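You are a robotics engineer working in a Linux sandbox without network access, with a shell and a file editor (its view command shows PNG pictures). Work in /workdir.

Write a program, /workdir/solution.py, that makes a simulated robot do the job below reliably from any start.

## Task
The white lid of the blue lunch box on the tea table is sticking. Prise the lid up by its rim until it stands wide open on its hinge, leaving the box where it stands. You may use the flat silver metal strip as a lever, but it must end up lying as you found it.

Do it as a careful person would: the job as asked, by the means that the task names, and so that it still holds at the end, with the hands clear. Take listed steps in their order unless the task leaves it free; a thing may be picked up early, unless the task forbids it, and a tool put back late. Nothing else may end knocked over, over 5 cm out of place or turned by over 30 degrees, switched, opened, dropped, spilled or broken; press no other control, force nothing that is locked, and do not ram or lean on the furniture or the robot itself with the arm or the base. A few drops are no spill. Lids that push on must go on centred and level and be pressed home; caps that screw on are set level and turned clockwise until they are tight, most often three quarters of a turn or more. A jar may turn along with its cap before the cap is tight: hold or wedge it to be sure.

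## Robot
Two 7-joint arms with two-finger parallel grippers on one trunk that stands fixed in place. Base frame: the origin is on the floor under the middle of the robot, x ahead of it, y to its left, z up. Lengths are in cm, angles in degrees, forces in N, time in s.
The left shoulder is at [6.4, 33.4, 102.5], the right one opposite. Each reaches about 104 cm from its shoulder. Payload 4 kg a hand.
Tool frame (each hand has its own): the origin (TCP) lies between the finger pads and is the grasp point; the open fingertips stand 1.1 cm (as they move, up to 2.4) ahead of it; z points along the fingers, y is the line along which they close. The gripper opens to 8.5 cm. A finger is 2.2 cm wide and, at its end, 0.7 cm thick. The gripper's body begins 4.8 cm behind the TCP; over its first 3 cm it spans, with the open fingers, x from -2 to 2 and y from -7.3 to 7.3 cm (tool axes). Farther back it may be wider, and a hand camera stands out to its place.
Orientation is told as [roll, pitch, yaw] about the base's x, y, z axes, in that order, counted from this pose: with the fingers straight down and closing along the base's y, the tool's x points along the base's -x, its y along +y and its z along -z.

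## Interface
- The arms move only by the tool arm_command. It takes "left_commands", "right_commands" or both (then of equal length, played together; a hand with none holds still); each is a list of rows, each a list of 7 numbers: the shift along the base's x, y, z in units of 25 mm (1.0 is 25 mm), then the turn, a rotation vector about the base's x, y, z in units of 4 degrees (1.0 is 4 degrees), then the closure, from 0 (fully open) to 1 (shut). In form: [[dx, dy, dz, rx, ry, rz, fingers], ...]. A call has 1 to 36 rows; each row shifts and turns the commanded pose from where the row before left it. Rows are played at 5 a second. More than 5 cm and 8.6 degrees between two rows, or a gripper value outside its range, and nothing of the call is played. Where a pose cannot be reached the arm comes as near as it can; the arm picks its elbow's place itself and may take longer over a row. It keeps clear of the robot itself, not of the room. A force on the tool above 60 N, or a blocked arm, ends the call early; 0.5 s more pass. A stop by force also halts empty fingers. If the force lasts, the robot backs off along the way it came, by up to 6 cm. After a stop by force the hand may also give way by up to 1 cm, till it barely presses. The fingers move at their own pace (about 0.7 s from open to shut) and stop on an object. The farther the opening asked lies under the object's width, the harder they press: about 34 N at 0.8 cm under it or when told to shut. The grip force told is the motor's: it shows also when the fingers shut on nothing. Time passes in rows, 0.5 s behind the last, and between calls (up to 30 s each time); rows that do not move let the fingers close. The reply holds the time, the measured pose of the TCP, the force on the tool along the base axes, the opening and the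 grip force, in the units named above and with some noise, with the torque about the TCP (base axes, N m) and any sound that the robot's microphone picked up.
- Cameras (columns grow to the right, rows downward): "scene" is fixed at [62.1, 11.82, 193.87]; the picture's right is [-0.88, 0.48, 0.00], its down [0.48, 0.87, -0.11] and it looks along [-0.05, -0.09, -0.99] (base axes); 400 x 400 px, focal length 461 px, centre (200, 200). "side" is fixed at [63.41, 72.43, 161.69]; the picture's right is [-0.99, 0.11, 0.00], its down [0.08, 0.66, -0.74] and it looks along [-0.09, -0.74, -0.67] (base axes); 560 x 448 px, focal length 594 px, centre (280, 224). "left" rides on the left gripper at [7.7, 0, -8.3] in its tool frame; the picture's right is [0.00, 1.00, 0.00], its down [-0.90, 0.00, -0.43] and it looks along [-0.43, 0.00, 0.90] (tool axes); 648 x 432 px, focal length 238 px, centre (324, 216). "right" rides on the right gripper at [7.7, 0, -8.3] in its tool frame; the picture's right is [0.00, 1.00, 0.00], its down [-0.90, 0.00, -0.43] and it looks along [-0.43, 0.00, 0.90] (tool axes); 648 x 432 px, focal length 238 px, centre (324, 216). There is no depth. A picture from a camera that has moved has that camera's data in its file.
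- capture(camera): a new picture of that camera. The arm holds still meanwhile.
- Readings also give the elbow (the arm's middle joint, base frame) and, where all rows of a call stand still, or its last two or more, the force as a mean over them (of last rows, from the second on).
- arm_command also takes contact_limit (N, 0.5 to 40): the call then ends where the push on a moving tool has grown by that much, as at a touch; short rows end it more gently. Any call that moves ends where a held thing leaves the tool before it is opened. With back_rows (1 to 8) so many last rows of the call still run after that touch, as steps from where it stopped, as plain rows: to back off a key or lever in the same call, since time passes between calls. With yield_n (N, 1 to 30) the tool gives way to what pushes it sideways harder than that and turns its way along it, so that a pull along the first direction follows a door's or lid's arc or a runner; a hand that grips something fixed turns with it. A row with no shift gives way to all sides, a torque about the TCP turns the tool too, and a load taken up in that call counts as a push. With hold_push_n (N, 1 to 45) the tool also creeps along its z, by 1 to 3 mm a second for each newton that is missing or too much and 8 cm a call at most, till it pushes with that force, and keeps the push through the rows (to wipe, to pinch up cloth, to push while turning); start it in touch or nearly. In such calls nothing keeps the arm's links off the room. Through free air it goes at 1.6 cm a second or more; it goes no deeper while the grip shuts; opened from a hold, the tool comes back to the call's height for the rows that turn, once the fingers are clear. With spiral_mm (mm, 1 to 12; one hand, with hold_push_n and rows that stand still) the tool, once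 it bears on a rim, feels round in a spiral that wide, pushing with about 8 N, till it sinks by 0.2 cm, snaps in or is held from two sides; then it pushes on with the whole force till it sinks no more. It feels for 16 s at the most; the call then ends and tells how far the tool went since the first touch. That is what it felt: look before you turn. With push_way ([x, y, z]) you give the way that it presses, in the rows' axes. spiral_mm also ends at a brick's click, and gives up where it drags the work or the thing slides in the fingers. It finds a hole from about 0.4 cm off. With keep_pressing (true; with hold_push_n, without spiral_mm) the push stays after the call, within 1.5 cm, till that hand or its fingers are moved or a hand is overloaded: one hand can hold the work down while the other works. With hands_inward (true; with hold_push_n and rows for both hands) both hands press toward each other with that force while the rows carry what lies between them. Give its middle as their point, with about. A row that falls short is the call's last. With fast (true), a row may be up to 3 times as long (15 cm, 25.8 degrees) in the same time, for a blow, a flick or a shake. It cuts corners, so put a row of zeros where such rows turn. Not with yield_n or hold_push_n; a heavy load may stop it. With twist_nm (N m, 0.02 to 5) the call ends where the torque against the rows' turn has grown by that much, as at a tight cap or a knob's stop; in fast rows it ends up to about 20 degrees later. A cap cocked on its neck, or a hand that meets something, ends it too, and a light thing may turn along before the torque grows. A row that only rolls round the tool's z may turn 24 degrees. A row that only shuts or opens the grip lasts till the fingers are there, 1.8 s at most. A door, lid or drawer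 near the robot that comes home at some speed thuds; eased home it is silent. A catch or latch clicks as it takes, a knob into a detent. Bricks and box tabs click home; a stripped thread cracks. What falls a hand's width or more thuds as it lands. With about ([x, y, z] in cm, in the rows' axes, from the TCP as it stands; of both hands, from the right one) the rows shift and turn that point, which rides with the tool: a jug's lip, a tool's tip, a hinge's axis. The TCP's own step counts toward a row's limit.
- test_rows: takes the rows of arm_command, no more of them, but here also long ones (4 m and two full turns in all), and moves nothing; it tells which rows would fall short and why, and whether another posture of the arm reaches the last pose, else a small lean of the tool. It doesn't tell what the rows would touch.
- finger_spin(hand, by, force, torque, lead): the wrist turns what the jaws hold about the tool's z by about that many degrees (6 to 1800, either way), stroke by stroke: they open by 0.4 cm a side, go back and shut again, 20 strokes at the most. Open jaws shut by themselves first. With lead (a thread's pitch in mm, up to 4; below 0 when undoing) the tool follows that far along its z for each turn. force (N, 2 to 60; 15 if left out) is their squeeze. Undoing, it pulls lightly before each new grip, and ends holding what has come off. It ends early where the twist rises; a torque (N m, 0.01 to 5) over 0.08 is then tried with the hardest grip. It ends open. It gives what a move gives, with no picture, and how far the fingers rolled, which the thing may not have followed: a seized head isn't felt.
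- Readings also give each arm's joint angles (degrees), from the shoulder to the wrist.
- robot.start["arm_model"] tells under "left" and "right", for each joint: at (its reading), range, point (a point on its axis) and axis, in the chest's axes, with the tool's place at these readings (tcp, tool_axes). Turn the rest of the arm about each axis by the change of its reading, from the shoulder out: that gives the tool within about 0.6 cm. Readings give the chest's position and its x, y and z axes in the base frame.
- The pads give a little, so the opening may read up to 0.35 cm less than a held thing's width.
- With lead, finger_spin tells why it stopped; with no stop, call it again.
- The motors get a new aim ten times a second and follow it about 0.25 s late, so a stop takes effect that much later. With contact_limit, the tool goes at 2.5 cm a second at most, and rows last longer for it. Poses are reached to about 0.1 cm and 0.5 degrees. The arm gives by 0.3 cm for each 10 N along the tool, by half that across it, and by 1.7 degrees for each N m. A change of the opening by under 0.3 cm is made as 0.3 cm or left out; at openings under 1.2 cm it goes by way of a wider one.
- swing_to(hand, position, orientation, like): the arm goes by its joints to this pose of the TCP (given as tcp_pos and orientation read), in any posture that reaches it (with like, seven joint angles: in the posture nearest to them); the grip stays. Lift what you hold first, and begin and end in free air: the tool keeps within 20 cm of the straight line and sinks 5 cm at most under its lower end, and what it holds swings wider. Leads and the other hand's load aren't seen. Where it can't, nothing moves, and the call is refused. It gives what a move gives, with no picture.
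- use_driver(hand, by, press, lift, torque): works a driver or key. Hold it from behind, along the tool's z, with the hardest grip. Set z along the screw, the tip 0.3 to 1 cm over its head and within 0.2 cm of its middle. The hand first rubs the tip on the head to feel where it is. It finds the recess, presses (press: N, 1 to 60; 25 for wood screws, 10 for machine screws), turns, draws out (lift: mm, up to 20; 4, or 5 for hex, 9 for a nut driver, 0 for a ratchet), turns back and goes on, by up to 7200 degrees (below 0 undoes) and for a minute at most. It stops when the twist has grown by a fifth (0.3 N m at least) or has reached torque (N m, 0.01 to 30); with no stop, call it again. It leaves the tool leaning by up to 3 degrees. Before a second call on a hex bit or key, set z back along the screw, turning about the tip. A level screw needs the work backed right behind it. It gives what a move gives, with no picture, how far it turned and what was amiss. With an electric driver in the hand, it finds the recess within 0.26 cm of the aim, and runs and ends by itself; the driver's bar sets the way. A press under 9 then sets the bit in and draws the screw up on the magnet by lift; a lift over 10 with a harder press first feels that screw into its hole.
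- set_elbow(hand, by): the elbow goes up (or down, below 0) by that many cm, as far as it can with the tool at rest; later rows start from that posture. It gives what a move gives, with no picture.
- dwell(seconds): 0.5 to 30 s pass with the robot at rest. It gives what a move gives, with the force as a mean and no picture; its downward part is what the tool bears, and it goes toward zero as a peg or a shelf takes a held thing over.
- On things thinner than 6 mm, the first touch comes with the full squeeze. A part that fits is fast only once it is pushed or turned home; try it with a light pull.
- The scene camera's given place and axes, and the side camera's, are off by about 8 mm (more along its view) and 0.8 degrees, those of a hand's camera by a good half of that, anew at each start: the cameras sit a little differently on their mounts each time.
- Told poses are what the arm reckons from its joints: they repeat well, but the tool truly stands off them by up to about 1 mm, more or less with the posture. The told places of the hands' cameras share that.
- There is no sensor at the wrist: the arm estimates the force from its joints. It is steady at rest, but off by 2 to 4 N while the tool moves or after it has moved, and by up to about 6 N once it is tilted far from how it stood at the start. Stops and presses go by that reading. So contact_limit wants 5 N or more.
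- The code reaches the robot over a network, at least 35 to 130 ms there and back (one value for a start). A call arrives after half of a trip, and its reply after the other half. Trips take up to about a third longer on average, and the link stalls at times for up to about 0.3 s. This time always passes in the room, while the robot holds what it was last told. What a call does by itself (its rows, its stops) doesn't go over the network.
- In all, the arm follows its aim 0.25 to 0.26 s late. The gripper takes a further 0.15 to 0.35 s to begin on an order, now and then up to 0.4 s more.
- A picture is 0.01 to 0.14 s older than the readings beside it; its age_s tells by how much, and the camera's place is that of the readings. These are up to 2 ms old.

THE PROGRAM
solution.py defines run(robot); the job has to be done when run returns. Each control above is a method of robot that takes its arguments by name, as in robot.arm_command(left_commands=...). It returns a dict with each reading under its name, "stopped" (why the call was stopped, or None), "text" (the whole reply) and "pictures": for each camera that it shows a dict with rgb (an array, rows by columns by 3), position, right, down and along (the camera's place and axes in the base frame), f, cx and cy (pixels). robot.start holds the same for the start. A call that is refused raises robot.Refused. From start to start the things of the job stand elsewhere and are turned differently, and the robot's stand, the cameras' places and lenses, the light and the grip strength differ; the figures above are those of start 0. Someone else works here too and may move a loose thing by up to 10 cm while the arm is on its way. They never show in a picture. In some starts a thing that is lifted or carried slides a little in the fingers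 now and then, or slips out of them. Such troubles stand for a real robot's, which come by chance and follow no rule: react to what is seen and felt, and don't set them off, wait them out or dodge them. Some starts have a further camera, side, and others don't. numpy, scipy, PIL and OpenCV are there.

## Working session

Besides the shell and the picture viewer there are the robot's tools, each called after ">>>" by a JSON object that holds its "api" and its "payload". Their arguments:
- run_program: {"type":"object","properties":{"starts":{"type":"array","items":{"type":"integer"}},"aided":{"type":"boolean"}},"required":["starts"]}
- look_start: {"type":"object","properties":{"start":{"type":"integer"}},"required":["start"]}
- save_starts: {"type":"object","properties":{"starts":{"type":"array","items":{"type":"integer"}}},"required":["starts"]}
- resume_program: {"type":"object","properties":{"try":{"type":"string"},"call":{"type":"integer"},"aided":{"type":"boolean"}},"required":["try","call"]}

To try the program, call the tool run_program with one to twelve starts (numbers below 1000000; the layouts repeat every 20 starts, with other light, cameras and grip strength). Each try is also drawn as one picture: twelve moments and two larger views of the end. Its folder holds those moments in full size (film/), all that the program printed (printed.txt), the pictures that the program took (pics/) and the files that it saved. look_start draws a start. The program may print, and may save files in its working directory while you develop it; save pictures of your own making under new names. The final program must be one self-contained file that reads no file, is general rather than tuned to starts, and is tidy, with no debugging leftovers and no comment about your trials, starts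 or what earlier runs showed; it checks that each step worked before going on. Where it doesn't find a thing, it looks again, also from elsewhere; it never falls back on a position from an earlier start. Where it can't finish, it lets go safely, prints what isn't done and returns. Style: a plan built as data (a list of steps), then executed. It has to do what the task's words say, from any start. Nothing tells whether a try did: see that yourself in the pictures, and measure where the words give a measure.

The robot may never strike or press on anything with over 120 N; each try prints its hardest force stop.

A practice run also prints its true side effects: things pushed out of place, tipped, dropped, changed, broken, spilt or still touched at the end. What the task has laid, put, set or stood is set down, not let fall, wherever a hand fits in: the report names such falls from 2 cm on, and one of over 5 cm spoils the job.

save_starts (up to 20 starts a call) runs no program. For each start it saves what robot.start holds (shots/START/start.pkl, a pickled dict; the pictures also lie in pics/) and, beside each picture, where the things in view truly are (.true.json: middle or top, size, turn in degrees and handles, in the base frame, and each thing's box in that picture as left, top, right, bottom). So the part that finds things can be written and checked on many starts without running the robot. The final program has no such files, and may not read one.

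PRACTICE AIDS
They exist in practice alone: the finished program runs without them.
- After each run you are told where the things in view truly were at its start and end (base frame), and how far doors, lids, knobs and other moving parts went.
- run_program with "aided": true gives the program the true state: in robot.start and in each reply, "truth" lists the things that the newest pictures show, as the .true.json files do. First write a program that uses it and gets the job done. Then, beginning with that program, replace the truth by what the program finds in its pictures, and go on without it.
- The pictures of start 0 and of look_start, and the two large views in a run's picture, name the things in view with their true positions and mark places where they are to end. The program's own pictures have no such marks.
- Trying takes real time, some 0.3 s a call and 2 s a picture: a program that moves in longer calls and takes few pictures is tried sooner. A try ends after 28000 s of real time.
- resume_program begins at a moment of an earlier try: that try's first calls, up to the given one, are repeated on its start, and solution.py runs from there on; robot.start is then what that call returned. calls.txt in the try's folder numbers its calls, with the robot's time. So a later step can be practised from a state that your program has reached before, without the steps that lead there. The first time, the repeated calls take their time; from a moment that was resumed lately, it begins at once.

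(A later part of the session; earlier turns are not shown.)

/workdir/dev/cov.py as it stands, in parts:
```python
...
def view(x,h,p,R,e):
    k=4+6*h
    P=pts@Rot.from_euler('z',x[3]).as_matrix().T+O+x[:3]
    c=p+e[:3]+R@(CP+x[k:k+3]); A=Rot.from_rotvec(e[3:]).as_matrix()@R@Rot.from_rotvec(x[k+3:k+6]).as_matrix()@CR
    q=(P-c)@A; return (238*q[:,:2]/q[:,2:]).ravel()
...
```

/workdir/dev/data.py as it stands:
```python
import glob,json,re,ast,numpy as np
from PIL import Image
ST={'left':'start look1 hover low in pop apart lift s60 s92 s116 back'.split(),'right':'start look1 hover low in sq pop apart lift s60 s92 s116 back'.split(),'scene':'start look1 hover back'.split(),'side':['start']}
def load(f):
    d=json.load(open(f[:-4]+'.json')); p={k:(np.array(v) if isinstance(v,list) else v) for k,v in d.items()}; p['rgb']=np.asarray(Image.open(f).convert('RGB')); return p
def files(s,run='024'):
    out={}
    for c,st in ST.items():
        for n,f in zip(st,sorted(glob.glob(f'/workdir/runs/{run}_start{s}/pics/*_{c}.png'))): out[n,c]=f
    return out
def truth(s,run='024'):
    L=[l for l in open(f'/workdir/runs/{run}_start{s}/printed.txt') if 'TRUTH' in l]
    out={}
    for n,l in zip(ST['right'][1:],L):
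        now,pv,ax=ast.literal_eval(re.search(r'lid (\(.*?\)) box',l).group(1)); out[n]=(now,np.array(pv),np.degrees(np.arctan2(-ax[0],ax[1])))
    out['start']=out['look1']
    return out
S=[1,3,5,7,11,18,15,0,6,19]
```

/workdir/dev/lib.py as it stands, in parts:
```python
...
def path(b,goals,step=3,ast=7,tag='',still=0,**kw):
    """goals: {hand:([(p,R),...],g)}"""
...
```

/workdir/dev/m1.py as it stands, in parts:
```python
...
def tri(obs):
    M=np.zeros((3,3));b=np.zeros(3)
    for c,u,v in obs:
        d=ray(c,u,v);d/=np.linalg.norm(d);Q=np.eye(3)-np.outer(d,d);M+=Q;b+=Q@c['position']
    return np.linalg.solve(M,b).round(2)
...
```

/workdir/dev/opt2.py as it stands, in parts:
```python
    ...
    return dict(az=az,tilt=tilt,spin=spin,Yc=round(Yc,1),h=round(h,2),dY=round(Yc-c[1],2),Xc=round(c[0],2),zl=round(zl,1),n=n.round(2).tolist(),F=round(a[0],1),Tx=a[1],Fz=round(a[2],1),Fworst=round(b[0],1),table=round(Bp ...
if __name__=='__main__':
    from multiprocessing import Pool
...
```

View /workdir/dev/a.png

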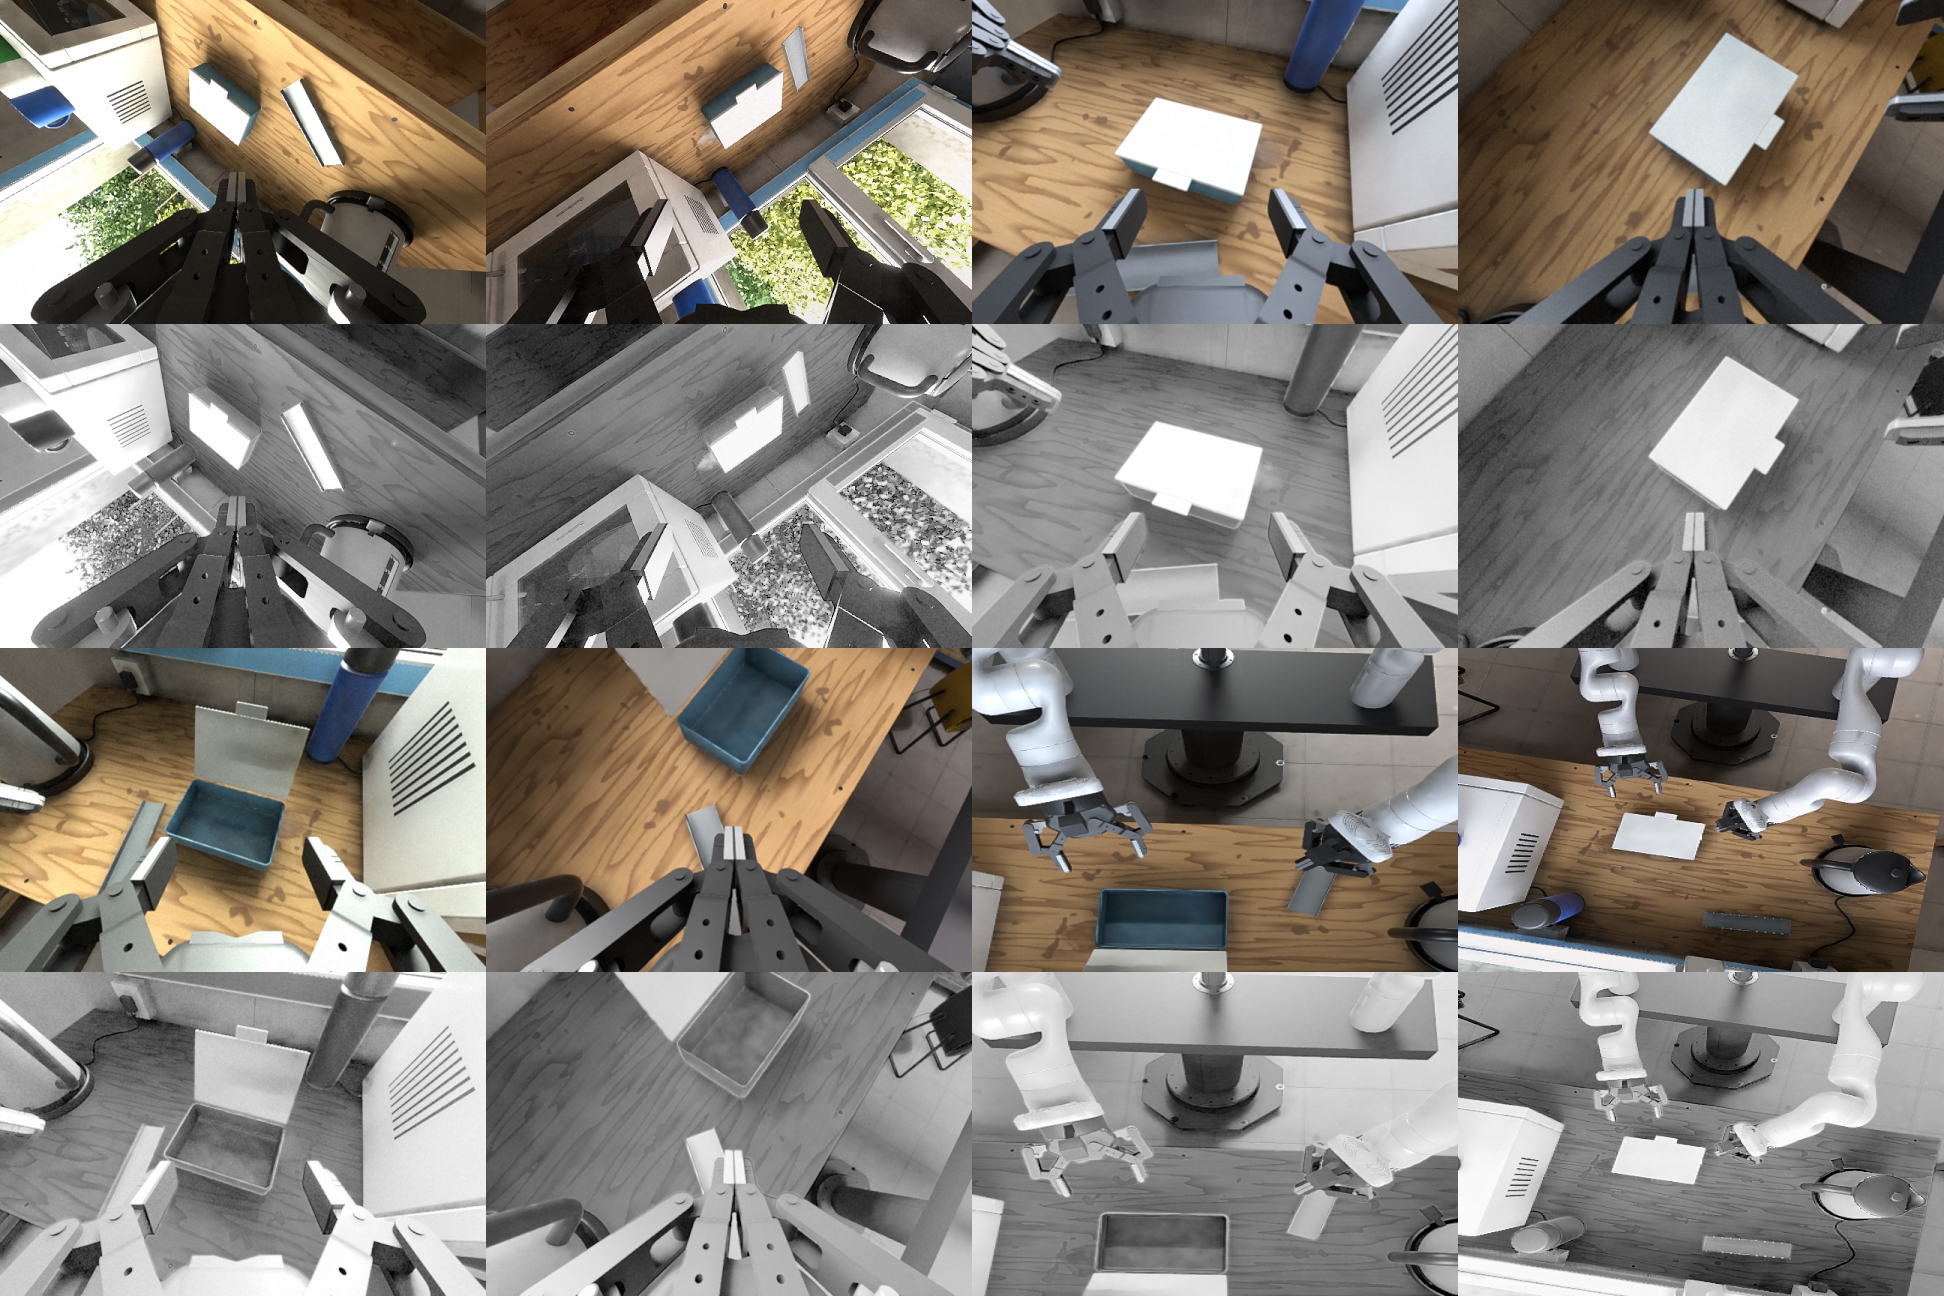

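```bash
cd /workdir; cat > dev/vis.py <<'E'
import cv2
import numpy as np
from scipy.spatial.transform import Rotation

# The box's frame: origin on the table under the middle of the front wall,
# X into the box, Y to the left, Z up. Lengths in cm, angles in degrees.
HINGE_X, HINGE_Z = 12.6, 4.8
HALF_WIDTH = 9.5
# The lid, measured from its hinge: reach, width, and height over the hinge.
LID_REACH, TAB_REACH = 12.6, 14.4
LID_TOP, TAB_UNDERSIDE = 0.5, 0.2
OUTLINE = np.array([(0.1, 9.45), (LID_REACH, 9.45), (LID_REACH, 2.5), (TAB_REACH, 2.5),
                    (TAB_REACH, -2.5), (LID_REACH, -2.5), (LID_REACH, -9.45), (0.1, -9.45)])

CAMERAS = ("scene", "side", "left", "right")
FIXED_MOUNT = [0.8, 0.8, 1.5, 0.8, 0.8, 0.8]
HAND_MOUNT = [0.4, 0.4, 0.6, 0.45, 0.45, 0.45]
PER_PICTURE = [0.04, 0.04, 0.04, 0.05, 0.05, 0.05, 0.5]


def turn(axes, *angles):
    return Rotation.from_euler(axes, angles if len(angles) > 1 else angles[0], degrees=True).as_matrix()


def on_lid(angle, reach, y, height):
    """Box coordinates of points of the lid when it is open by this angle."""
    c, s = np.cos(np.radians(angle)), np.sin(np.radians(angle))
    return np.stack(np.broadcast_arrays(HINGE_X - reach * c + height * s, y,
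                                        HINGE_Z + reach * s + height * c), -1)


def outline_samples(spacing=0.4):
    """Points along the lid's outline, their outward normals and the height of the edge's underside."""
    points, normals = [], []
    for a, b in zip(OUTLINE, np.roll(OUTLINE, -1, 0)):
        length = np.linalg.norm(b - a)
        along = (b - a) / length
        for d in np.linspace(spacing, length - spacing, round(length / spacing) - 1):
            points.append(a + d * along)
            normals.append((-along[1], along[0]))
    points = np.array(points)
    return points, np.array(normals), np.where(points[:, 0] > LID_REACH + 0.01, TAB_UNDERSIDE, 0.0)


class View:
    """One picture, with the model of its camera."""

    def __init__(self, camera, picture):
        self.slot = 5 + 6 * CAMERAS.index(camera)
        self.position = np.array(picture["position"], float)
        self.axes = np.array([picture["right"], picture["down"], picture["along"]], float).T
        self.focal, self.centre = picture["f"], np.array([picture["cx"], picture["cy"]]) - 0.5
        self.rgb = cv2.GaussianBlur(np.asarray(picture["rgb"], np.float32) / 255, (0, 0), 0.6)
        self.pale = self.rgb.min(2) / (self.rgb.max(2) + 0.25)

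    def pixels(self, state, points):
        """Where points of the box's frame show."""
        error = state[self.slot:self.slot + 6] + state[-7:-1]
        base = points @ turn("z", state[3]).T + state[:3]
        seen = ((base - self.position) @ self.axes - error[:3]) @ Rotation.from_rotvec(error[3:], degrees=True).as_matrix()
        return self.centre + self.focal * seen[..., :2] / np.maximum(seen[..., 2:], 1.0)

    def holds(self, pixels):
        return np.all((pixels > 3) & (pixels < np.array(self.pale.shape[::-1]) - 4), -1)

    @staticmethod
    def sample(image, pixels):
        return cv2.remap(image, pixels.astype(np.float32), None, cv2.INTER_LINEAR, borderMode=cv2.BORDER_REPLICATE)


class Tracker:
    """A Gaussian estimate of the box's place and turn, the lid's angle and the cameras' mounting errors.

    The state is x, y, z, yaw, lid angle, six errors for each camera, and seven
    that are new in each picture (its pose, and how fat its blur draws the lid).
    """

    POINTS, NORMALS, UNDERSIDE = outline_samples()

    def __init__(self):
        spread = [50, 50, 20, 180, 0.05] + 2 * FIXED_MOUNT + 2 * HAND_MOUNT + PER_PICTURE
        self.state, self.cov = np.zeros(len(spread)), np.diag(np.square(spread))
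        self.known = False

    def silhouette(self, view, state):
        """The lid's outline in the picture: its points on the lid, their pixels and their outward normals."""
        def show(points, height):
            return view.pixels(state, on_lid(state[4], *points.T, height))
        top = show(self.POINTS, LID_TOP)
        along = show(self.POINTS + 0.1 * self.NORMALS[:, ::-1] * [1, -1], LID_TOP) - top
        normals = along[:, ::-1] * [1, -1] / (np.linalg.norm(along, axis=1, keepdims=True) + 1e-9)
        normals *= np.sign(np.sum((show(self.POINTS + 0.1 * self.NORMALS, LID_TOP) - top) * normals, 1, keepdims=True))
        height = np.where(np.sum((show(self.POINTS, self.UNDERSIDE) - top) * normals, 1) > 0, self.UNDERSIDE, LID_TOP)
        return height, show(self.POINTS, height), normals

    def edges(self, view, state, reach):
        """How far out the picture's edge lies from each outline point, its weight, and the Jacobian."""
        height, pixels, normals = self.silhouette(view, state)
        pixels = pixels + state[-1] * normals
        offsets = np.arange(-reach - 1.5, reach + 1.51, 0.5)
        profile = view.sample(view.pale, pixels[:, None] + offsets[:, None] * normals[:, None])
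        drop, offsets = profile[:, :-4] - profile[:, 4:], offsets[2:-2]
        best = 1 + np.argmax((drop * np.exp(-0.5 * (offsets / reach) ** 2))[:, 1:-1], 1)
        before, peak, after = (drop[np.arange(len(best)), best + i] for i in (-1, 0, 1))
        miss = offsets[best] + np.clip(0.25 * (after - before) / np.maximum(2 * peak - before - after, 1e-6), -0.5, 0.5)
        weight = view.holds(pixels) * (peak > 0.05) / (1 + (3 * miss / reach) ** 2) ** 2
        jacobian = np.zeros((len(miss), len(state)))
        for i in [*range(5), *range(view.slot, view.slot + 6)]:
            nudged = state + 0.01 * np.eye(len(state))[i]
            moved = view.pixels(nudged, on_lid(nudged[4], *self.POINTS.T, height)) + state[-1] * normals
            jacobian[:, i] = np.sum((moved - pixels) * normals, 1) / 0.01
        jacobian[:, -7:-1], jacobian[:, -1] = jacobian[:, view.slot:view.slot + 6], 1
        support = np.sum((weight > 0) & (np.abs(miss) < 1)) / max(view.holds(pixels).sum(), 0.6 * len(miss))
        return miss, weight, jacobian, support

    @staticmethod
    def fuse(mean, cov, state, miss, weight, jacobian):
        """Joins a prior with the edges measured round a state: the new mean, covariance and the misfit."""
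        stiffness = np.linalg.inv(cov)
        left = miss + jacobian @ (state - mean)
        cov = np.linalg.inv(stiffness + jacobian.T @ (weight[:, None] * jacobian))
        step = cov @ jacobian.T @ (weight * left)
        return mean + step, cov, step @ stiffness @ step + weight @ (left - jacobian @ step) ** 2

    def fit(self, view, start, cov):
        """Draws the outline onto the picture's edges, from coarse to fine."""
        scale = np.linalg.norm(np.diff(view.pixels(start, np.array([[6, 0, 5], [6, 0, 5] + view.axes[:, 0] @ turn("z", start[3])])), axis=0))
        state = start
        for reach in (2 * scale, 1.5 * scale, scale, 0.6 * scale, 0.3 * scale, 0, 0, 0):
            *measured, support = self.edges(view, state, np.clip(np.round(reach), 3, 40))
            around, state = state, self.fuse(start, cov, state, *measured)[0]
        return support, around, measured

    def search(self, view, heights):
        """The best match for the shut lid in the picture, seen from above at each of these table heights."""
        grid = np.stack(np.meshgrid(np.arange(20.0, 126), np.arange(-55.0, 56), [HINGE_Z + LID_TOP]), -1)[:, :, 0]
        shape = np.zeros((145, 145), np.uint8)
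        cv2.fillPoly(shape, [np.int32(np.round(5 * (OUTLINE * [-1, 1] + [HINGE_X / 2, 0]) + 72))], 1)
        ring = cv2.dilate(shape, np.ones((21, 21))) - shape
        template = np.float32(shape / shape.sum() - ring / ring.sum())
        kernels = {yaw: 25 * cv2.resize(cv2.warpAffine(template, cv2.getRotationMatrix2D((72, 72), -yaw, 1), (145, 145)),
                                        (29, 29), interpolation=cv2.INTER_AREA) for yaw in range(-180, 180, 6)}
        found = []
        for z in heights:
            pixels = view.pixels(np.r_[0, 0, z, 0, 0, self.state[5:]], grid)
            above = view.sample(view.pale, pixels)
            above[~view.holds(pixels)] = np.median(view.pale)
            for yaw, kernel in kernels.items():
                _, score, _, (column, row) = cv2.minMaxLoc(cv2.filter2D(above, -1, kernel))
                x, y = grid[row, column, :2] - turn("z", yaw)[:2, 0] * HINGE_X / 2
                found.append((score, x, y, z, yaw, 0))
        return np.r_[max(found)[1:], self.state[5:]]

    def see_shut(self, view):
        """Takes in a picture of the shut lid, also where the box has been moved. Tells whether it showed."""
        self.state[-7:] = 0
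        self.cov[-7:], self.cov[:, -7:] = 0, 0
        self.cov[-7:, -7:] = np.diag(np.square(PER_PICTURE))
        loose = self.cov + np.diag(np.square(np.r_[10, 10, 0, 30, np.zeros(len(self.state) - 4)]))
        starts = [self.search(view, [self.state[2]]), self.state] if self.known else [self.search(view, range(65, 111, 5))]
        support, around, measured = max((self.fit(view, start, loose) for start in starts), key=lambda fit: fit[0])
        self.debug = support, 0
        if support < 0.7:
            return False
        if not self.known:
            self.state, self.known = around, True
        still, moved = (self.fuse(self.state, cov, around, *measured) for cov in (self.cov, loose))
        self.debug = support, still[2] - moved[2], moved[2]
        self.state, self.cov, _ = still if still[2] < moved[2] + 20 else moved
        return True
E
cat > dev/tv.py <<'E'
import sys,time; sys.path.insert(0,'dev')
from data import *; from vis import *
np.set_printoptions(precision=2,suppress=True,linewidth=200)
seq=[('start','scene'),('start','side'),('look1','scene'),('look1','left'),('look1','right'),('hover','scene'),('hover','left'),('hover','right'),('low','left'),('low','right'),('in','left'),('in','right')]
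V='-v' in sys.argv
for s in S[:3] if V else S:
    F=files(s); T=truth(s); t=Tracker(); t0=time.time(); line=''
    for k in seq:
        if k not in F: continue
        ok=t.see_shut(View(k[1],load(F[k])))
        pv=t.state[:3]+turn('z',t.state[3])@[12.6,0,4.8]
        err=np.r_[pv-T[k[0]][1],t.state[3]-T[k[0]][2]]
        if V: print(s,k,ok,np.array(t.debug),err,np.sqrt(np.diag(t.cov))[:4],t.state[-1].round(2))
        line+=f' {t.debug[0]:.2f}/{t.debug[1]:.0f}'
        if k==('low','right'): e=err
    print(s,e,line,round(time.time()-t0,1))
E
python3 dev/tv.py -v; python3 dev/tv.py
```

```text
1 ('start', 'scene') True [1.   0.   4.51] [ 0.69  0.47  1.67 -0.39] [1.54 1.44 1.58 0.82] 0.22
1 ('start', 'side') True [0.99 0.34 7.25] [-0.03  0.82  0.6  -0.29] [0.94 0.92 1.08 0.56] 0.1
1 ('look1', 'scene') True [1.  0.  4.3] [-0.05  0.8   0.67 -0.29] [0.92 0.9  1.06 0.56] 0.24
1 ('look1', 'left') True [ 0.92  5.62 12.54] [ 0.39 -0.29  0.3  -0.93] [0.55 0.42 0.46 0.39] -0.82
1 ('look1', 'right') True [ 0.92  3.82 11.48] [ 0.44 -0.47  0.58 -0.56] [0.43 0.32 0.34 0.32] -0.63
1 ('hover', 'scene') True [1.   0.01 4.56] [ 0.43 -0.46  0.58 -0.55] [0.43 0.32 0.34 0.32] 0.18
1 ('hover', 'left') True [ 1.    1.54 13.44] [ 0.41 -0.3   0.06 -0.6 ] [0.17 0.19 0.25 0.23] -0.43
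1 ('hover', 'right') True [ 0.96  3.5  27.28] [ 0.32 -0.09  0.28 -0.21] [0.08 0.05 0.08 0.17] -1.56
1 ('low', 'left') True [ 0.98  1.51 11.36] [ 0.3  -0.1   0.29 -0.23] [0.07 0.05 0.07 0.16] -0.69
1 ('low', 'right') True [ 0.95  1.82 38.98] [ 0.24 -0.04  0.3  -0.15] [0.07 0.05 0.07 0.15] -1.89
1 ('in', 'left') True [ 0.95  1.54 10.74] [ 0.24 -0.04  0.29 -0.13] [0.06 0.05 0.07 0.15] -0.62
1 ('in', 'right') True [ 0.92  5.24 29.33] [ 0.23 -0.03  0.28 -0.1 ] [0.06 0.05 0.06 0.15] -1.45
1 [ 0.24 -0.04  0.3  -0.15]  1.00/0 0.99/0 1.00/0 0.92/6 0.92/4 1.00/0 1.00/2 0.96/3 0.98/2 0.95/2 0.95/2 0.92/5 1.5
3 ('start', 'scene') True [1.   0.   4.57] [ 0.5  -0.78  1.45 -1.07] [1.51 1.39 1.73 0.84] 0.46
3 ('start', 'side') True [0.99 0.61 4.5 ] [ 0.34 -0.52  0.64 -0.64] [0.89 0.91 1.04 0.55] -0.11
3 ('look1', 'scene') True [1.   0.01 5.55] [ 0.41 -0.75  0.87 -0.67] [0.87 0.88 1.02 0.54] 0.44
3 ('look1', 'left') True [ 0.93  3.79 16.6 ] [-0.17  0.36  1.11 -0.77] [0.53 0.41 0.45 0.38] -0.45
3 ('look1', 'right') True [0.91 3.56 9.95] [-0.03  0.27  0.93 -0.41] [0.41 0.31 0.34 0.31] 0.15
3 ('hover', 'scene') True [1.   0.03 5.15] [-0.02  0.23  0.94 -0.43] [0.41 0.31 0.34 0.31] 0.41
3 ('hover', 'left') True [ 1.    0.23 10.75] [-0.13  0.26  0.7  -0.43] [0.16 0.19 0.25 0.22] -0.25
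3 ('hover', 'right') True [0.95 5.26 6.76] [ 0.12 -0.09  0.22 -0.42] [0.08 0.05 0.08 0.17] -0.12
3 ('low', 'left') True [ 0.97  3.28 11.73] [ 0.09 -0.09  0.23 -0.4 ] [0.07 0.05 0.07 0.16] -0.45
3 ('low', 'right') True [0.99 0.72 6.84] [ 0.07 -0.07  0.25 -0.36] [0.07 0.05 0.07 0.15] -0.34
3 ('in', 'left') False [0.61 0.  ] [ 0.07 -0.07  0.25 -0.36] [0.07 0.05 0.07 0.15] 0.0
3 ('in', 'right') True [0.96 1.71 9.68] [ 0.07 -0.06  0.26 -0.31] [0.07 0.05 0.07 0.15] -0.37
3 [ 0.07 -0.07  0.25 -0.36]  1.00/0 0.99/1 1.00/0 0.93/4 0.91/4 1.00/0 1.00/0 0.95/5 0.97/3 0.99/1 0.61/0 0.96/2 1.5
5 ('start', 'scene') True [1.   0.   3.52] [ 0.32 -0.89 -0.72  0.88] [1.73 1.7  1.88 0.85] 0.34
5 ('start', 'side') False [0.68 0.  ] [ 0.32 -0.89 -0.72  0.88] [1.73 1.7  1.88 0.85] 0.0
5 ('look1', 'scene') True [1.   0.   3.88] [ 0.21 -0.88 -0.59  0.88] [1.71 1.67 1.71 0.82] 0.3
5 ('look1', 'left') True [0.98 1.76 6.21] [-0.21  0.01 -0.11  0.06] [0.63 0.46 0.51 0.46] 0.35
5 ('look1', 'right') True [0.99 1.15 5.57] [ 0.14 -0.15 -0.33 -0.16] [0.46 0.33 0.36 0.35] 0.12
5 ('hover', 'scene') True [1.   0.05 3.88] [ 0.13 -0.15 -0.33 -0.15] [0.46 0.33 0.36 0.35] 0.31
5 ('hover', 'left') True [ 1.    0.93 11.19] [ 0.27 -0.15 -0.06  0.01] [0.18 0.2  0.27 0.23] 0.1
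5 ('hover', 'right') True [0.99 0.75 6.48] [ 0.17 -0.05  0.03 -0.  ] [0.08 0.05 0.08 0.17] -0.22
5 ('low', 'left') True [1.   0.97 8.51] [ 0.15 -0.06  0.05  0.  ] [0.07 0.05 0.07 0.16] -0.13
5 ('low', 'right') True [0.92 0.83 8.92] [ 0.14 -0.05  0.07  0.02] [0.07 0.05 0.07 0.15] -0.37
5 ('in', 'left') True [0.92 0.37 6.79] [ 0.13 -0.05  0.07  0.03] [0.06 0.05 0.06 0.15] -0.13
5 ('in', 'right') True [ 0.98  0.11 13.49] [ 0.12 -0.04  0.08  0.04] [0.06 0.05 0.06 0.15] -0.44
5 [ 0.14 -0.05  0.07  0.02]  1.00/0 0.68/0 1.00/0 0.98/2 0.99/1 1.00/0 1.00/1 0.99/1 1.00/1 0.92/1 0.92/0 0.98/0 1.5
1 [ 0.24 -0.04  0.3  -0.15]  1.00/0 0.99/0 1.00/0 0.92/6 0.92/4 1.00/0 1.00/2 0.96/3 0.98/2 0.95/2 0.95/2 0.92/5 1.5
3 [ 0.07 -0.07  0.25 -0.36]  1.00/0 0.99/1 1.00/0 0.93/4 0.91/4 1.00/0 1.00/0 0.95/5 0.97/3 0.99/1 0.61/0 0.96/2 1.5
5 [ 0.14 -0.05  0.07  0.02]  1.00/0 0.68/0 1.00/0 0.98/2 0.99/1 1.00/0 1.00/1 0.99/1 1.00/1 0.92/1 0.92/0 0.98/0 1.5
7 [0.11 0.03 0.05 0.26]  1.00/0 0.68/0 1.00/0 0.99/1 0.97/3 1.00/0 1.00/2 0.99/0 0.99/2 0.96/0 0.86/0 0.96/1 1.5
11 [ 0.01 -0.04  0.15 -0.02]  1.00/0 0.98/0 1.00/0 0.97/2 0.98/1 0.95/0 1.00/1 0.97/0 1.00/1 0.96/0 0.92/1 0.97/1 1.5
18 [ 0.04 -0.07  0.15  0.11]  1.00/0 0.99/0 1.00/0 0.98/3 0.97/3 1.00/0 1.00/3 0.97/1 1.00/1 0.90/0 0.93/0 0.95/0 1.5
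15 [ 0.11 -0.06  0.1   0.02]  1.00/0 1.00/1 1.00/0 0.99/3 0.99/1 1.00/0 1.00/1 1.00/2 1.00/1 0.99/0 0.94/0 0.95/1 1.6
0 [-0.01  0.01  0.19  0.07]  1.00/0 1.00/2 1.00/0 0.89/0 0.98/2 1.00/0 1.00/1 0.99/1 0.98/1 0.96/1 0.96/0 0.92/1 1.6
6 [ 0.14 -0.06  0.13 -0.13]  0.96/0 0.85/4 0.98/0 0.99/4 0.99/0 0.97/0 1.00/2 1.00/4 0.98/1 0.99/0 0.97/0 0.96/1 1.5
19 [-0.04 -0.07  0.2  -0.01]  1.00/0 0.89/1 1.00/0 0.99/3 1.00/0 1.00/0 1.00/1 1.00/1 1.00/1 0.99/1 0.93/0 0.97/0 1.5
```

```bash
cd /workdir; cat > dev/ov.py <<'E'
import sys; sys.path.insert(0,'dev')
from data import *; from vis import *
def overlay(t,v,pic,z=4,W=950,Hh=600):
    _,px,n=t.silhouette(v,t.state); miss,w,_,_=t.edges(v,t.state,4)
    c=(px.min(0)+px.max(0))/2; z=min(W/(np.ptp(px[:,0])+30),Hh/(np.ptp(px[:,1])+30))
    M=np.array([[z,0,W/2-z*c[0]],[0,z,Hh/2-z*c[1]]])
    im=cv2.warpAffine(pic['rgb'],M,(W,Hh),flags=cv2.INTER_CUBIC)
    for p,q,ww in zip(px,px+(miss+t.state[-1])[:,None]*n,w):
        cv2.circle(im,tuple(np.int32(M@[*p,1])),1,(255,0,0),-1)
        if ww>0: cv2.circle(im,tuple(np.int32(M@[*q,1])),1,(0,200,0),-1)
    return im
if __name__=='__main__':
    seq=[('start','scene'),('start','side'),('look1','scene'),('look1','left'),('look1','right'),('hover','scene'),('hover','left'),('hover','right'),('low','left'),('low','right')]
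    out=[]
    for s in (1,5):
        F=files(s); t=Tracker()
        for k in seq:
            p=load(F[k]); v=View(k[1],p); t.see_shut(v)
            if k in (('look1','left'),('low','right')): out.append(overlay(t,v,p))
    Image.fromarray(np.vstack([np.hstack(out[:2]),np.hstack(out[2:])])).save('dev/a.png')
E
python3 dev/ov.py
```

```text
(no output)
```

View /workdir/dev/a.png

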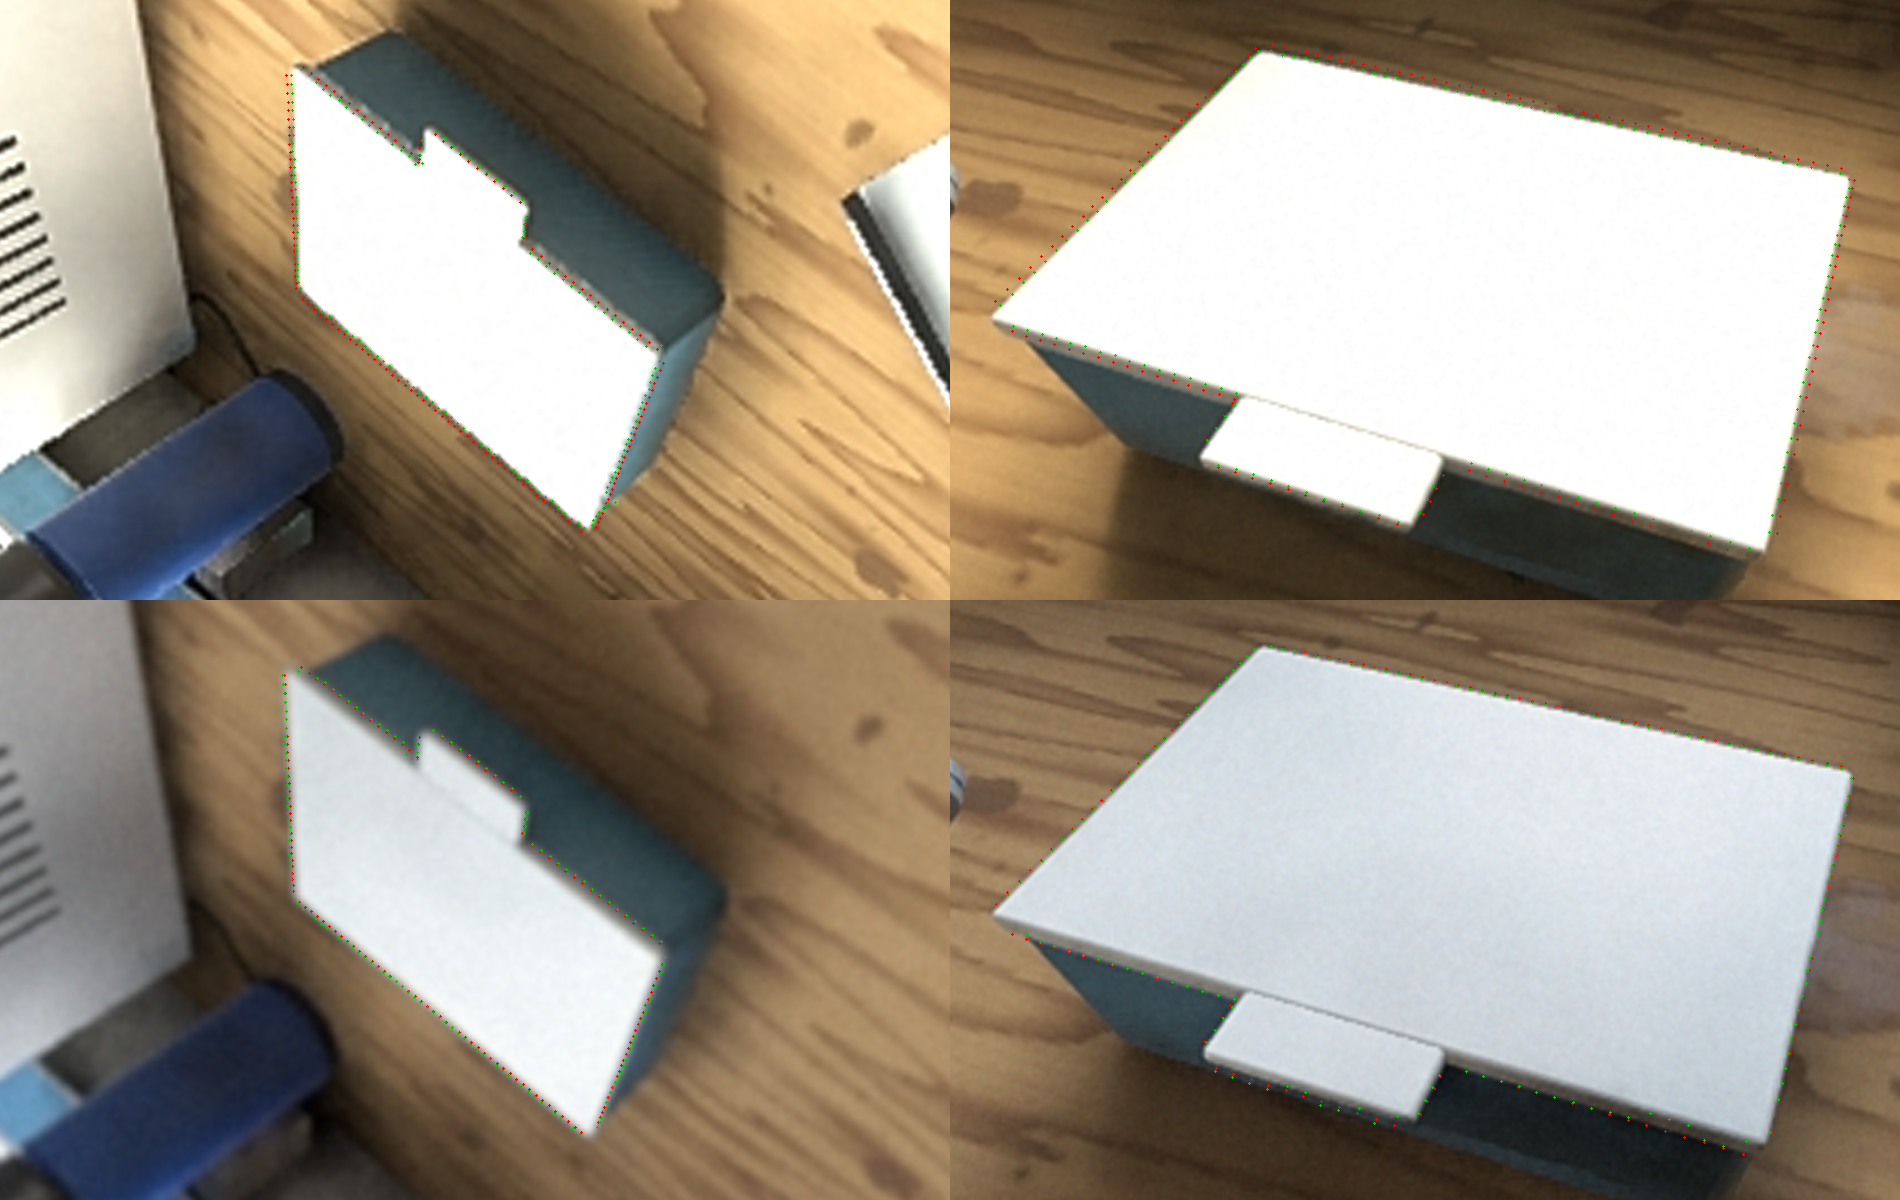

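```bash
cd /workdir; cat > dev/vis.py <<'E'
import cv2
import numpy as np
from scipy.spatial.transform import Rotation

# The box's frame: origin on the table under the middle of the front wall,
# X into the box, Y to the left, Z up. Lengths in cm, angles in degrees.
HINGE_X, HINGE_Z = 12.6, 4.8
HALF_WIDTH = 9.5
# The lid, measured from its hinge: reach, width, and height over the hinge.
LID_REACH, TAB_REACH = 12.6, 14.4
LID_TOP, LID_THICKNESS, TAB_THICKNESS = 0.55, 0.5, 0.3
OUTLINE = np.array([(0.1, 9.45), (LID_REACH, 9.45), (LID_REACH, 2.5), (TAB_REACH, 2.5),
                    (TAB_REACH, -2.5), (LID_REACH, -2.5), (LID_REACH, -9.45), (0.1, -9.45)])

# The tracker's state: the box's x, y, z and yaw; the lid's angle; what is new in each picture (how fat
# blur draws the lid, how much of its edge lies in shade, the camera's pose); each camera's mounting error.
YAW, ANGLE, FAT, SHADE, JITTER, MOUNTS = 3, 4, 5, 6, 7, 13
CAMERAS = ("scene", "side", "left", "right")
PER_PICTURE = [0.4, 0.4, 0.04, 0.04, 0.04, 0.05, 0.05, 0.05]
FIXED_MOUNT = [0.8, 0.8, 1.5, 0.8, 0.8, 0.8]
HAND_MOUNT = [0.4, 0.4, 0.6, 0.45, 0.45, 0.45]


def turn(axes, *angles):
    return Rotation.from_euler(axes, angles if len(angles) > 1 else angles[0], degrees=True).as_matrix()


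def on_lid(angle, reach, y, height):
    """Box coordinates of points of the lid when it is open by this angle."""
    c, s = np.cos(np.radians(angle)), np.sin(np.radians(angle))
    return np.stack(np.broadcast_arrays(HINGE_X - reach * c + height * s, y,
                                        HINGE_Z + reach * s + height * c), -1)


def outline_samples(spacing=0.4):
    """Points along the lid's outline, their outward normals and the lid's thickness there."""
    points, normals = [], []
    for a, b in zip(OUTLINE, np.roll(OUTLINE, -1, 0)):
        length = np.linalg.norm(b - a)
        along = (b - a) / length
        for d in np.linspace(spacing, length - spacing, round(length / spacing) - 1):
            points.append(a + d * along)
            normals.append((-along[1], along[0]))
    points = np.array(points)
    return points, np.array(normals), np.where(points[:, 0] > LID_REACH + 0.01, TAB_THICKNESS, LID_THICKNESS)


class View:
    """One picture, with the model of its camera."""

    def __init__(self, camera, picture):
        self.mount = MOUNTS + 6 * CAMERAS.index(camera) + np.arange(6)
        self.position = np.array(picture["position"], float)
        self.axes = np.array([picture["right"], picture["down"], picture["along"]], float).T
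        self.focal, self.centre = picture["f"], np.array([picture["cx"], picture["cy"]]) - 0.5
        self.rgb = cv2.GaussianBlur(np.asarray(picture["rgb"], np.float32) / 255, (0, 0), 0.6)
        self.pale = self.rgb.min(2) / (self.rgb.max(2) + 0.25)

    def pixels(self, state, points):
        """Where points of the box's frame show."""
        error = state[self.mount] + state[JITTER:MOUNTS]
        base = points @ turn("z", state[YAW]).T + state[:3]
        seen = (base - self.position) @ self.axes - error[:3]
        seen = seen @ Rotation.from_rotvec(error[3:], degrees=True).as_matrix()
        return self.centre + self.focal * seen[..., :2] / np.maximum(seen[..., 2:], 1.0)

    def holds(self, pixels):
        return np.all((pixels > 3) & (pixels < np.array(self.pale.shape[::-1]) - 4), -1)

    @staticmethod
    def sample(image, pixels):
        return cv2.remap(image, pixels.astype(np.float32), None, cv2.INTER_LINEAR, borderMode=cv2.BORDER_REPLICATE)


class Tracker:
    """A Gaussian estimate of the box, its lid and the cameras' errors, from the lid's outline in pictures."""

    POINTS, NORMALS, THICKNESS = outline_samples()

    def __init__(self):
        spread = [50, 50, 20, 180, 0.05] + PER_PICTURE + 2 * FIXED_MOUNT + 2 * HAND_MOUNT
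        self.state, self.cov = np.zeros(len(spread)), np.diag(np.square(spread))
        self.known = False

    def silhouette(self, view, state):
        """The lid's outline in the picture as a function of the state, and its outward normals."""
        def show(state, shift=0.0, depth=0.0):
            return view.pixels(state, on_lid(state[ANGLE], *(self.POINTS + shift).T, LID_TOP - depth))

        top = show(state)
        along = show(state, 0.1 * self.NORMALS[:, ::-1] * [1, -1]) - top
        normals = along[:, ::-1] * [1, -1] / (np.linalg.norm(along, axis=1, keepdims=True) + 1e-9)
        normals *= np.sign(np.sum((show(state, 0.1 * self.NORMALS) - top) * normals, 1, keepdims=True))
        depth = self.THICKNESS * (np.sum((show(state, depth=self.THICKNESS) - top) * normals, 1) > 0)
        return lambda state: show(state, depth=depth * (0.8 - state[SHADE])) + state[FAT] * normals, normals

    def edges(self, view, state, reach):
        """How far out the picture's edge lies from each point of the outline, with weights and the Jacobian."""
        outline, normals = self.silhouette(view, state)
        pixels = outline(state)
        offsets = np.arange(-reach - 1.5, reach + 1.51, 0.5)
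        profile = view.sample(view.pale, pixels[:, None] + offsets[:, None] * normals[:, None])
        drop, offsets = profile[:, :-4] - profile[:, 4:], offsets[2:-2]
        best = 1 + np.argmax((drop * np.exp(-0.5 * (offsets / reach) ** 2))[:, 1:-1], 1)
        before, peak, after = (drop[np.arange(len(best)), best + i] for i in (-1, 0, 1))
        miss = offsets[best] + np.clip(0.25 * (after - before) / np.maximum(2 * peak - before - after, 1e-6), -0.5, 0.5)
        weight = view.holds(pixels) * (peak > 0.05) / (1 + (3 * miss / reach) ** 2) ** 2
        jacobian = np.zeros((len(miss), len(state)))
        for i, nudge in enumerate(0.01 * np.eye(MOUNTS, len(state))):
            jacobian[:, i] = np.sum((outline(state + nudge) - pixels) * normals, 1) / 0.01
        jacobian[:, view.mount] = jacobian[:, JITTER:MOUNTS]
        support = np.sum((weight > 0) & (np.abs(miss) < 1)) / max(view.holds(pixels).sum(), 0.6 * len(miss))
        return support, (miss, weight, jacobian)

    @staticmethod
    def fuse(mean, cov, around, edges):
        """Joins a prior with the edges measured around a state: the new mean, its covariance, the misfit."""
        miss, weight, jacobian = edges
        stiffness = np.linalg.inv(cov)
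        miss = miss + jacobian @ (around - mean)
        cov = np.linalg.inv(stiffness + jacobian.T @ (weight[:, None] * jacobian))
        step = cov @ jacobian.T @ (weight * miss)
        return mean + step, cov, step @ stiffness @ step + weight @ (miss - jacobian @ step) ** 2

    def fit(self, view, start, cov, reaches):
        """Draws the outline onto the picture's edges, looking so many cm to either side in turn."""
        pixels_per_cm = view.focal / np.linalg.norm(start[:3] - view.position)
        state = start
        for reach in (*reaches, 0, 0, 0):
            support, edges = self.edges(view, state, np.clip(np.round(reach * pixels_per_cm), 3, 40))
            around, state = state, self.fuse(start, cov, state, edges)[0]
        return support, around, edges

    def search(self, view, heights):
        """The best match for the shut lid in the picture, seen from above for each of these table heights."""
        grid = np.stack(np.meshgrid(np.arange(20.0, 126), np.arange(-55.0, 56), [HINGE_Z + LID_TOP]), -1)[:, :, 0]
        shape = np.zeros((145, 145), np.uint8)
        cv2.fillPoly(shape, [np.int32(np.round(5 * (OUTLINE * [-1, 1] + [HINGE_X / 2, 0]) + 72))], 1)
        ring = cv2.dilate(shape, np.ones((21, 21))) - shape
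        template = np.float32(shape / shape.sum() - ring / ring.sum())
        found = []
        for z in heights:
            pixels = view.pixels(np.r_[0, 0, z, 0, 0, self.state[FAT:]], grid)
            above = np.where(view.holds(pixels), view.sample(view.pale, pixels), np.median(view.pale))
            for yaw in range(-180, 180, 6):
                kernel = cv2.warpAffine(template, cv2.getRotationMatrix2D((72, 72), -yaw, 1), (145, 145))
                kernel = cv2.resize(kernel, (29, 29), interpolation=cv2.INTER_AREA)
                _, score, _, (column, row) = cv2.minMaxLoc(cv2.filter2D(above, -1, kernel))
                found.append((score, *(grid[row, column, :2] - turn("z", yaw)[:2, 0] * HINGE_X / 2), z, yaw, 0))
        return np.r_[max(found)[1:], self.state[FAT:]]

    def forget(self, index, values, spread):
        """Sets these parts of the state anew."""
        self.state[index], self.cov[index], self.cov[:, index] = values, 0, 0
        self.cov[index, index] = np.square(spread)

    def widened(self, shift, yaw):
        """The covariance for a box that may have slid and turned by about so much."""
        return self.cov + np.diag(np.square(np.r_[shift, shift, 0, yaw, np.zeros(len(self.state) - 4)]))

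    def see_shut(self, view):
        """Takes in a picture of the shut lid, also where the box has been moved. Tells whether it showed."""
        self.forget(np.arange(ANGLE, MOUNTS), 0, [0.05] + PER_PICTURE)
        loose = self.widened(10, 30)
        if self.known:
            starts = [self.search(view, [self.state[2]]), self.state]
        else:
            starts = [self.search(view, range(65, 111, 5))]
        fits = [self.fit(view, start, loose, (2, 1.5, 1, 0.6, 0.3)) for start in starts]
        support, around, edges = max(fits, key=lambda fit: fit[0])
        self.debug = support, 0
        if support < 0.7:
            return False
        if not self.known:
            self.state[:ANGLE], self.known = around[:ANGLE], True
        still, moved = (self.fuse(self.state, cov, around, edges) for cov in (self.cov, loose))
        self.debug = support, still[2] - moved[2], moved[2]
        self.state, self.cov, _ = still if still[2] < moved[2] + 20 else moved
        return True
E
sed -i 's/t.state\[-1\].round(2)/t.state[5:7].round(2)/' dev/tv.py; cat >> dev/tv.py <<'E'
    if s==S[0]: E=[]
    E.append(e)
print('mean',np.mean(E,0),'sd',np.std(E,0))
E
python3 dev/tv.py -v | grep -v scene | head -10; python3 dev/tv.py
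```

```text
1 ('start', 'side') True [0.99 0.38 7.53] [ 0.05  0.7   0.61 -0.3 ] [0.94 0.96 1.07 0.56] [ 0.08 -0.11]
1 ('look1', 'left') True [ 0.99  4.02 11.11] [ 0.04 -0.36  0.02 -0.74] [0.54 0.42 0.47 0.39] [-0.18  0.78]
1 ('look1', 'right') True [1.   1.39 9.57] [ 0.08 -0.44  0.14 -0.5 ] [0.42 0.32 0.34 0.32] [0.02 0.72]
1 ('hover', 'left') True [ 1.    2.73 12.24] [ 0.39 -0.3  -0.24 -0.52] [0.17 0.19 0.25 0.23] [-0.4  -0.29]
1 ('hover', 'right') True [ 0.97  2.57 15.33] [ 0.25 -0.07  0.   -0.27] [0.08 0.05 0.09 0.18] [-0.46  0.96]
1 ('low', 'left') True [ 0.97  1.53 11.58] [ 0.23 -0.08  0.03 -0.28] [0.07 0.05 0.08 0.17] [-0.49 -0.08]
1 ('low', 'right') True [ 0.96  0.29 15.94] [ 0.2  -0.04  0.04 -0.19] [0.07 0.05 0.07 0.16] [-0.57  0.73]
1 ('in', 'left') True [0.95 1.15 9.79] [ 0.2  -0.04  0.03 -0.18] [0.06 0.05 0.07 0.16] [-0.28  0.03]
1 ('in', 'right') True [ 0.96  1.46 18.51] [ 0.2  -0.03  0.04 -0.15] [0.06 0.05 0.07 0.15] [-0.46  1.12]
1 [ 0.2  -0.04  0.04 -0.19]  1.00/0 0.99/0 1.00/0 0.99/4 1.00/1 1.00/0 1.00/3 0.97/3 0.97/2 0.96/0 0.95/1 0.96/1 1.6
1 [ 0.2  -0.04  0.04 -0.19]  1.00/0 0.99/0 1.00/0 0.99/4 1.00/1 1.00/0 1.00/3 0.97/3 0.97/2 0.96/0 0.95/1 0.96/1 1.6
3 [ 0.13 -0.06  0.11 -0.13]  1.00/0 0.99/1 1.00/0 0.97/4 0.96/5 1.00/0 1.00/1 0.97/7 0.97/4 0.99/1 0.75/7 0.93/2 1.6
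5 [ 0.15 -0.05  0.04  0.01]  1.00/0 0.69/0 1.00/0 0.98/2 0.99/1 1.00/0 1.00/1 0.99/1 1.00/1 0.93/1 0.91/0 0.97/1 1.6
7 [0.1  0.03 0.03 0.27]  1.00/0 0.65/0 1.00/0 0.99/2 0.98/3 1.00/0 1.00/2 0.99/0 1.00/2 0.95/0 0.89/0 0.96/2 1.6
11 [ 0.03 -0.04  0.12 -0.02]  1.00/0 0.99/0 1.00/0 0.97/2 0.98/1 0.95/0 1.00/1 0.98/0 0.99/1 0.95/0 0.92/0 0.96/1 1.6
18 [ 0.06 -0.07  0.14  0.13]  1.00/0 0.99/1 1.00/0 0.97/2 0.98/3 1.00/0 1.00/3 0.97/2 1.00/1 0.80/0 0.94/0 0.96/0 1.6
15 [ 0.11 -0.06  0.03  0.03]  1.00/0 1.00/1 1.00/0 0.99/1 0.99/1 1.00/0 1.00/1 1.00/2 1.00/1 0.99/0 0.95/0 0.95/0 1.6
0 [ 0.06  0.01  0.13 -0.14]  1.00/0 1.00/2 1.00/0 0.85/1 0.98/4 1.00/0 1.00/7 0.98/1 0.98/2 0.95/1 0.98/0 0.94/1 1.6
6 [ 0.13 -0.06  0.1  -0.11]  0.91/0 0.85/1 0.97/0 0.99/3 0.99/0 0.88/3 1.00/1 1.00/3 0.98/1 0.98/0 0.97/0 0.96/1 1.6
19 [-0.04 -0.07  0.16 -0.02]  1.00/0 0.89/2 1.00/0 0.99/3 1.00/0 1.00/0 1.00/1 1.00/2 1.00/1 0.99/0 0.96/0 0.97/0 1.6
mean [ 0.09 -0.04  0.09 -0.02] sd [0.07 0.03 0.05 0.13]
```

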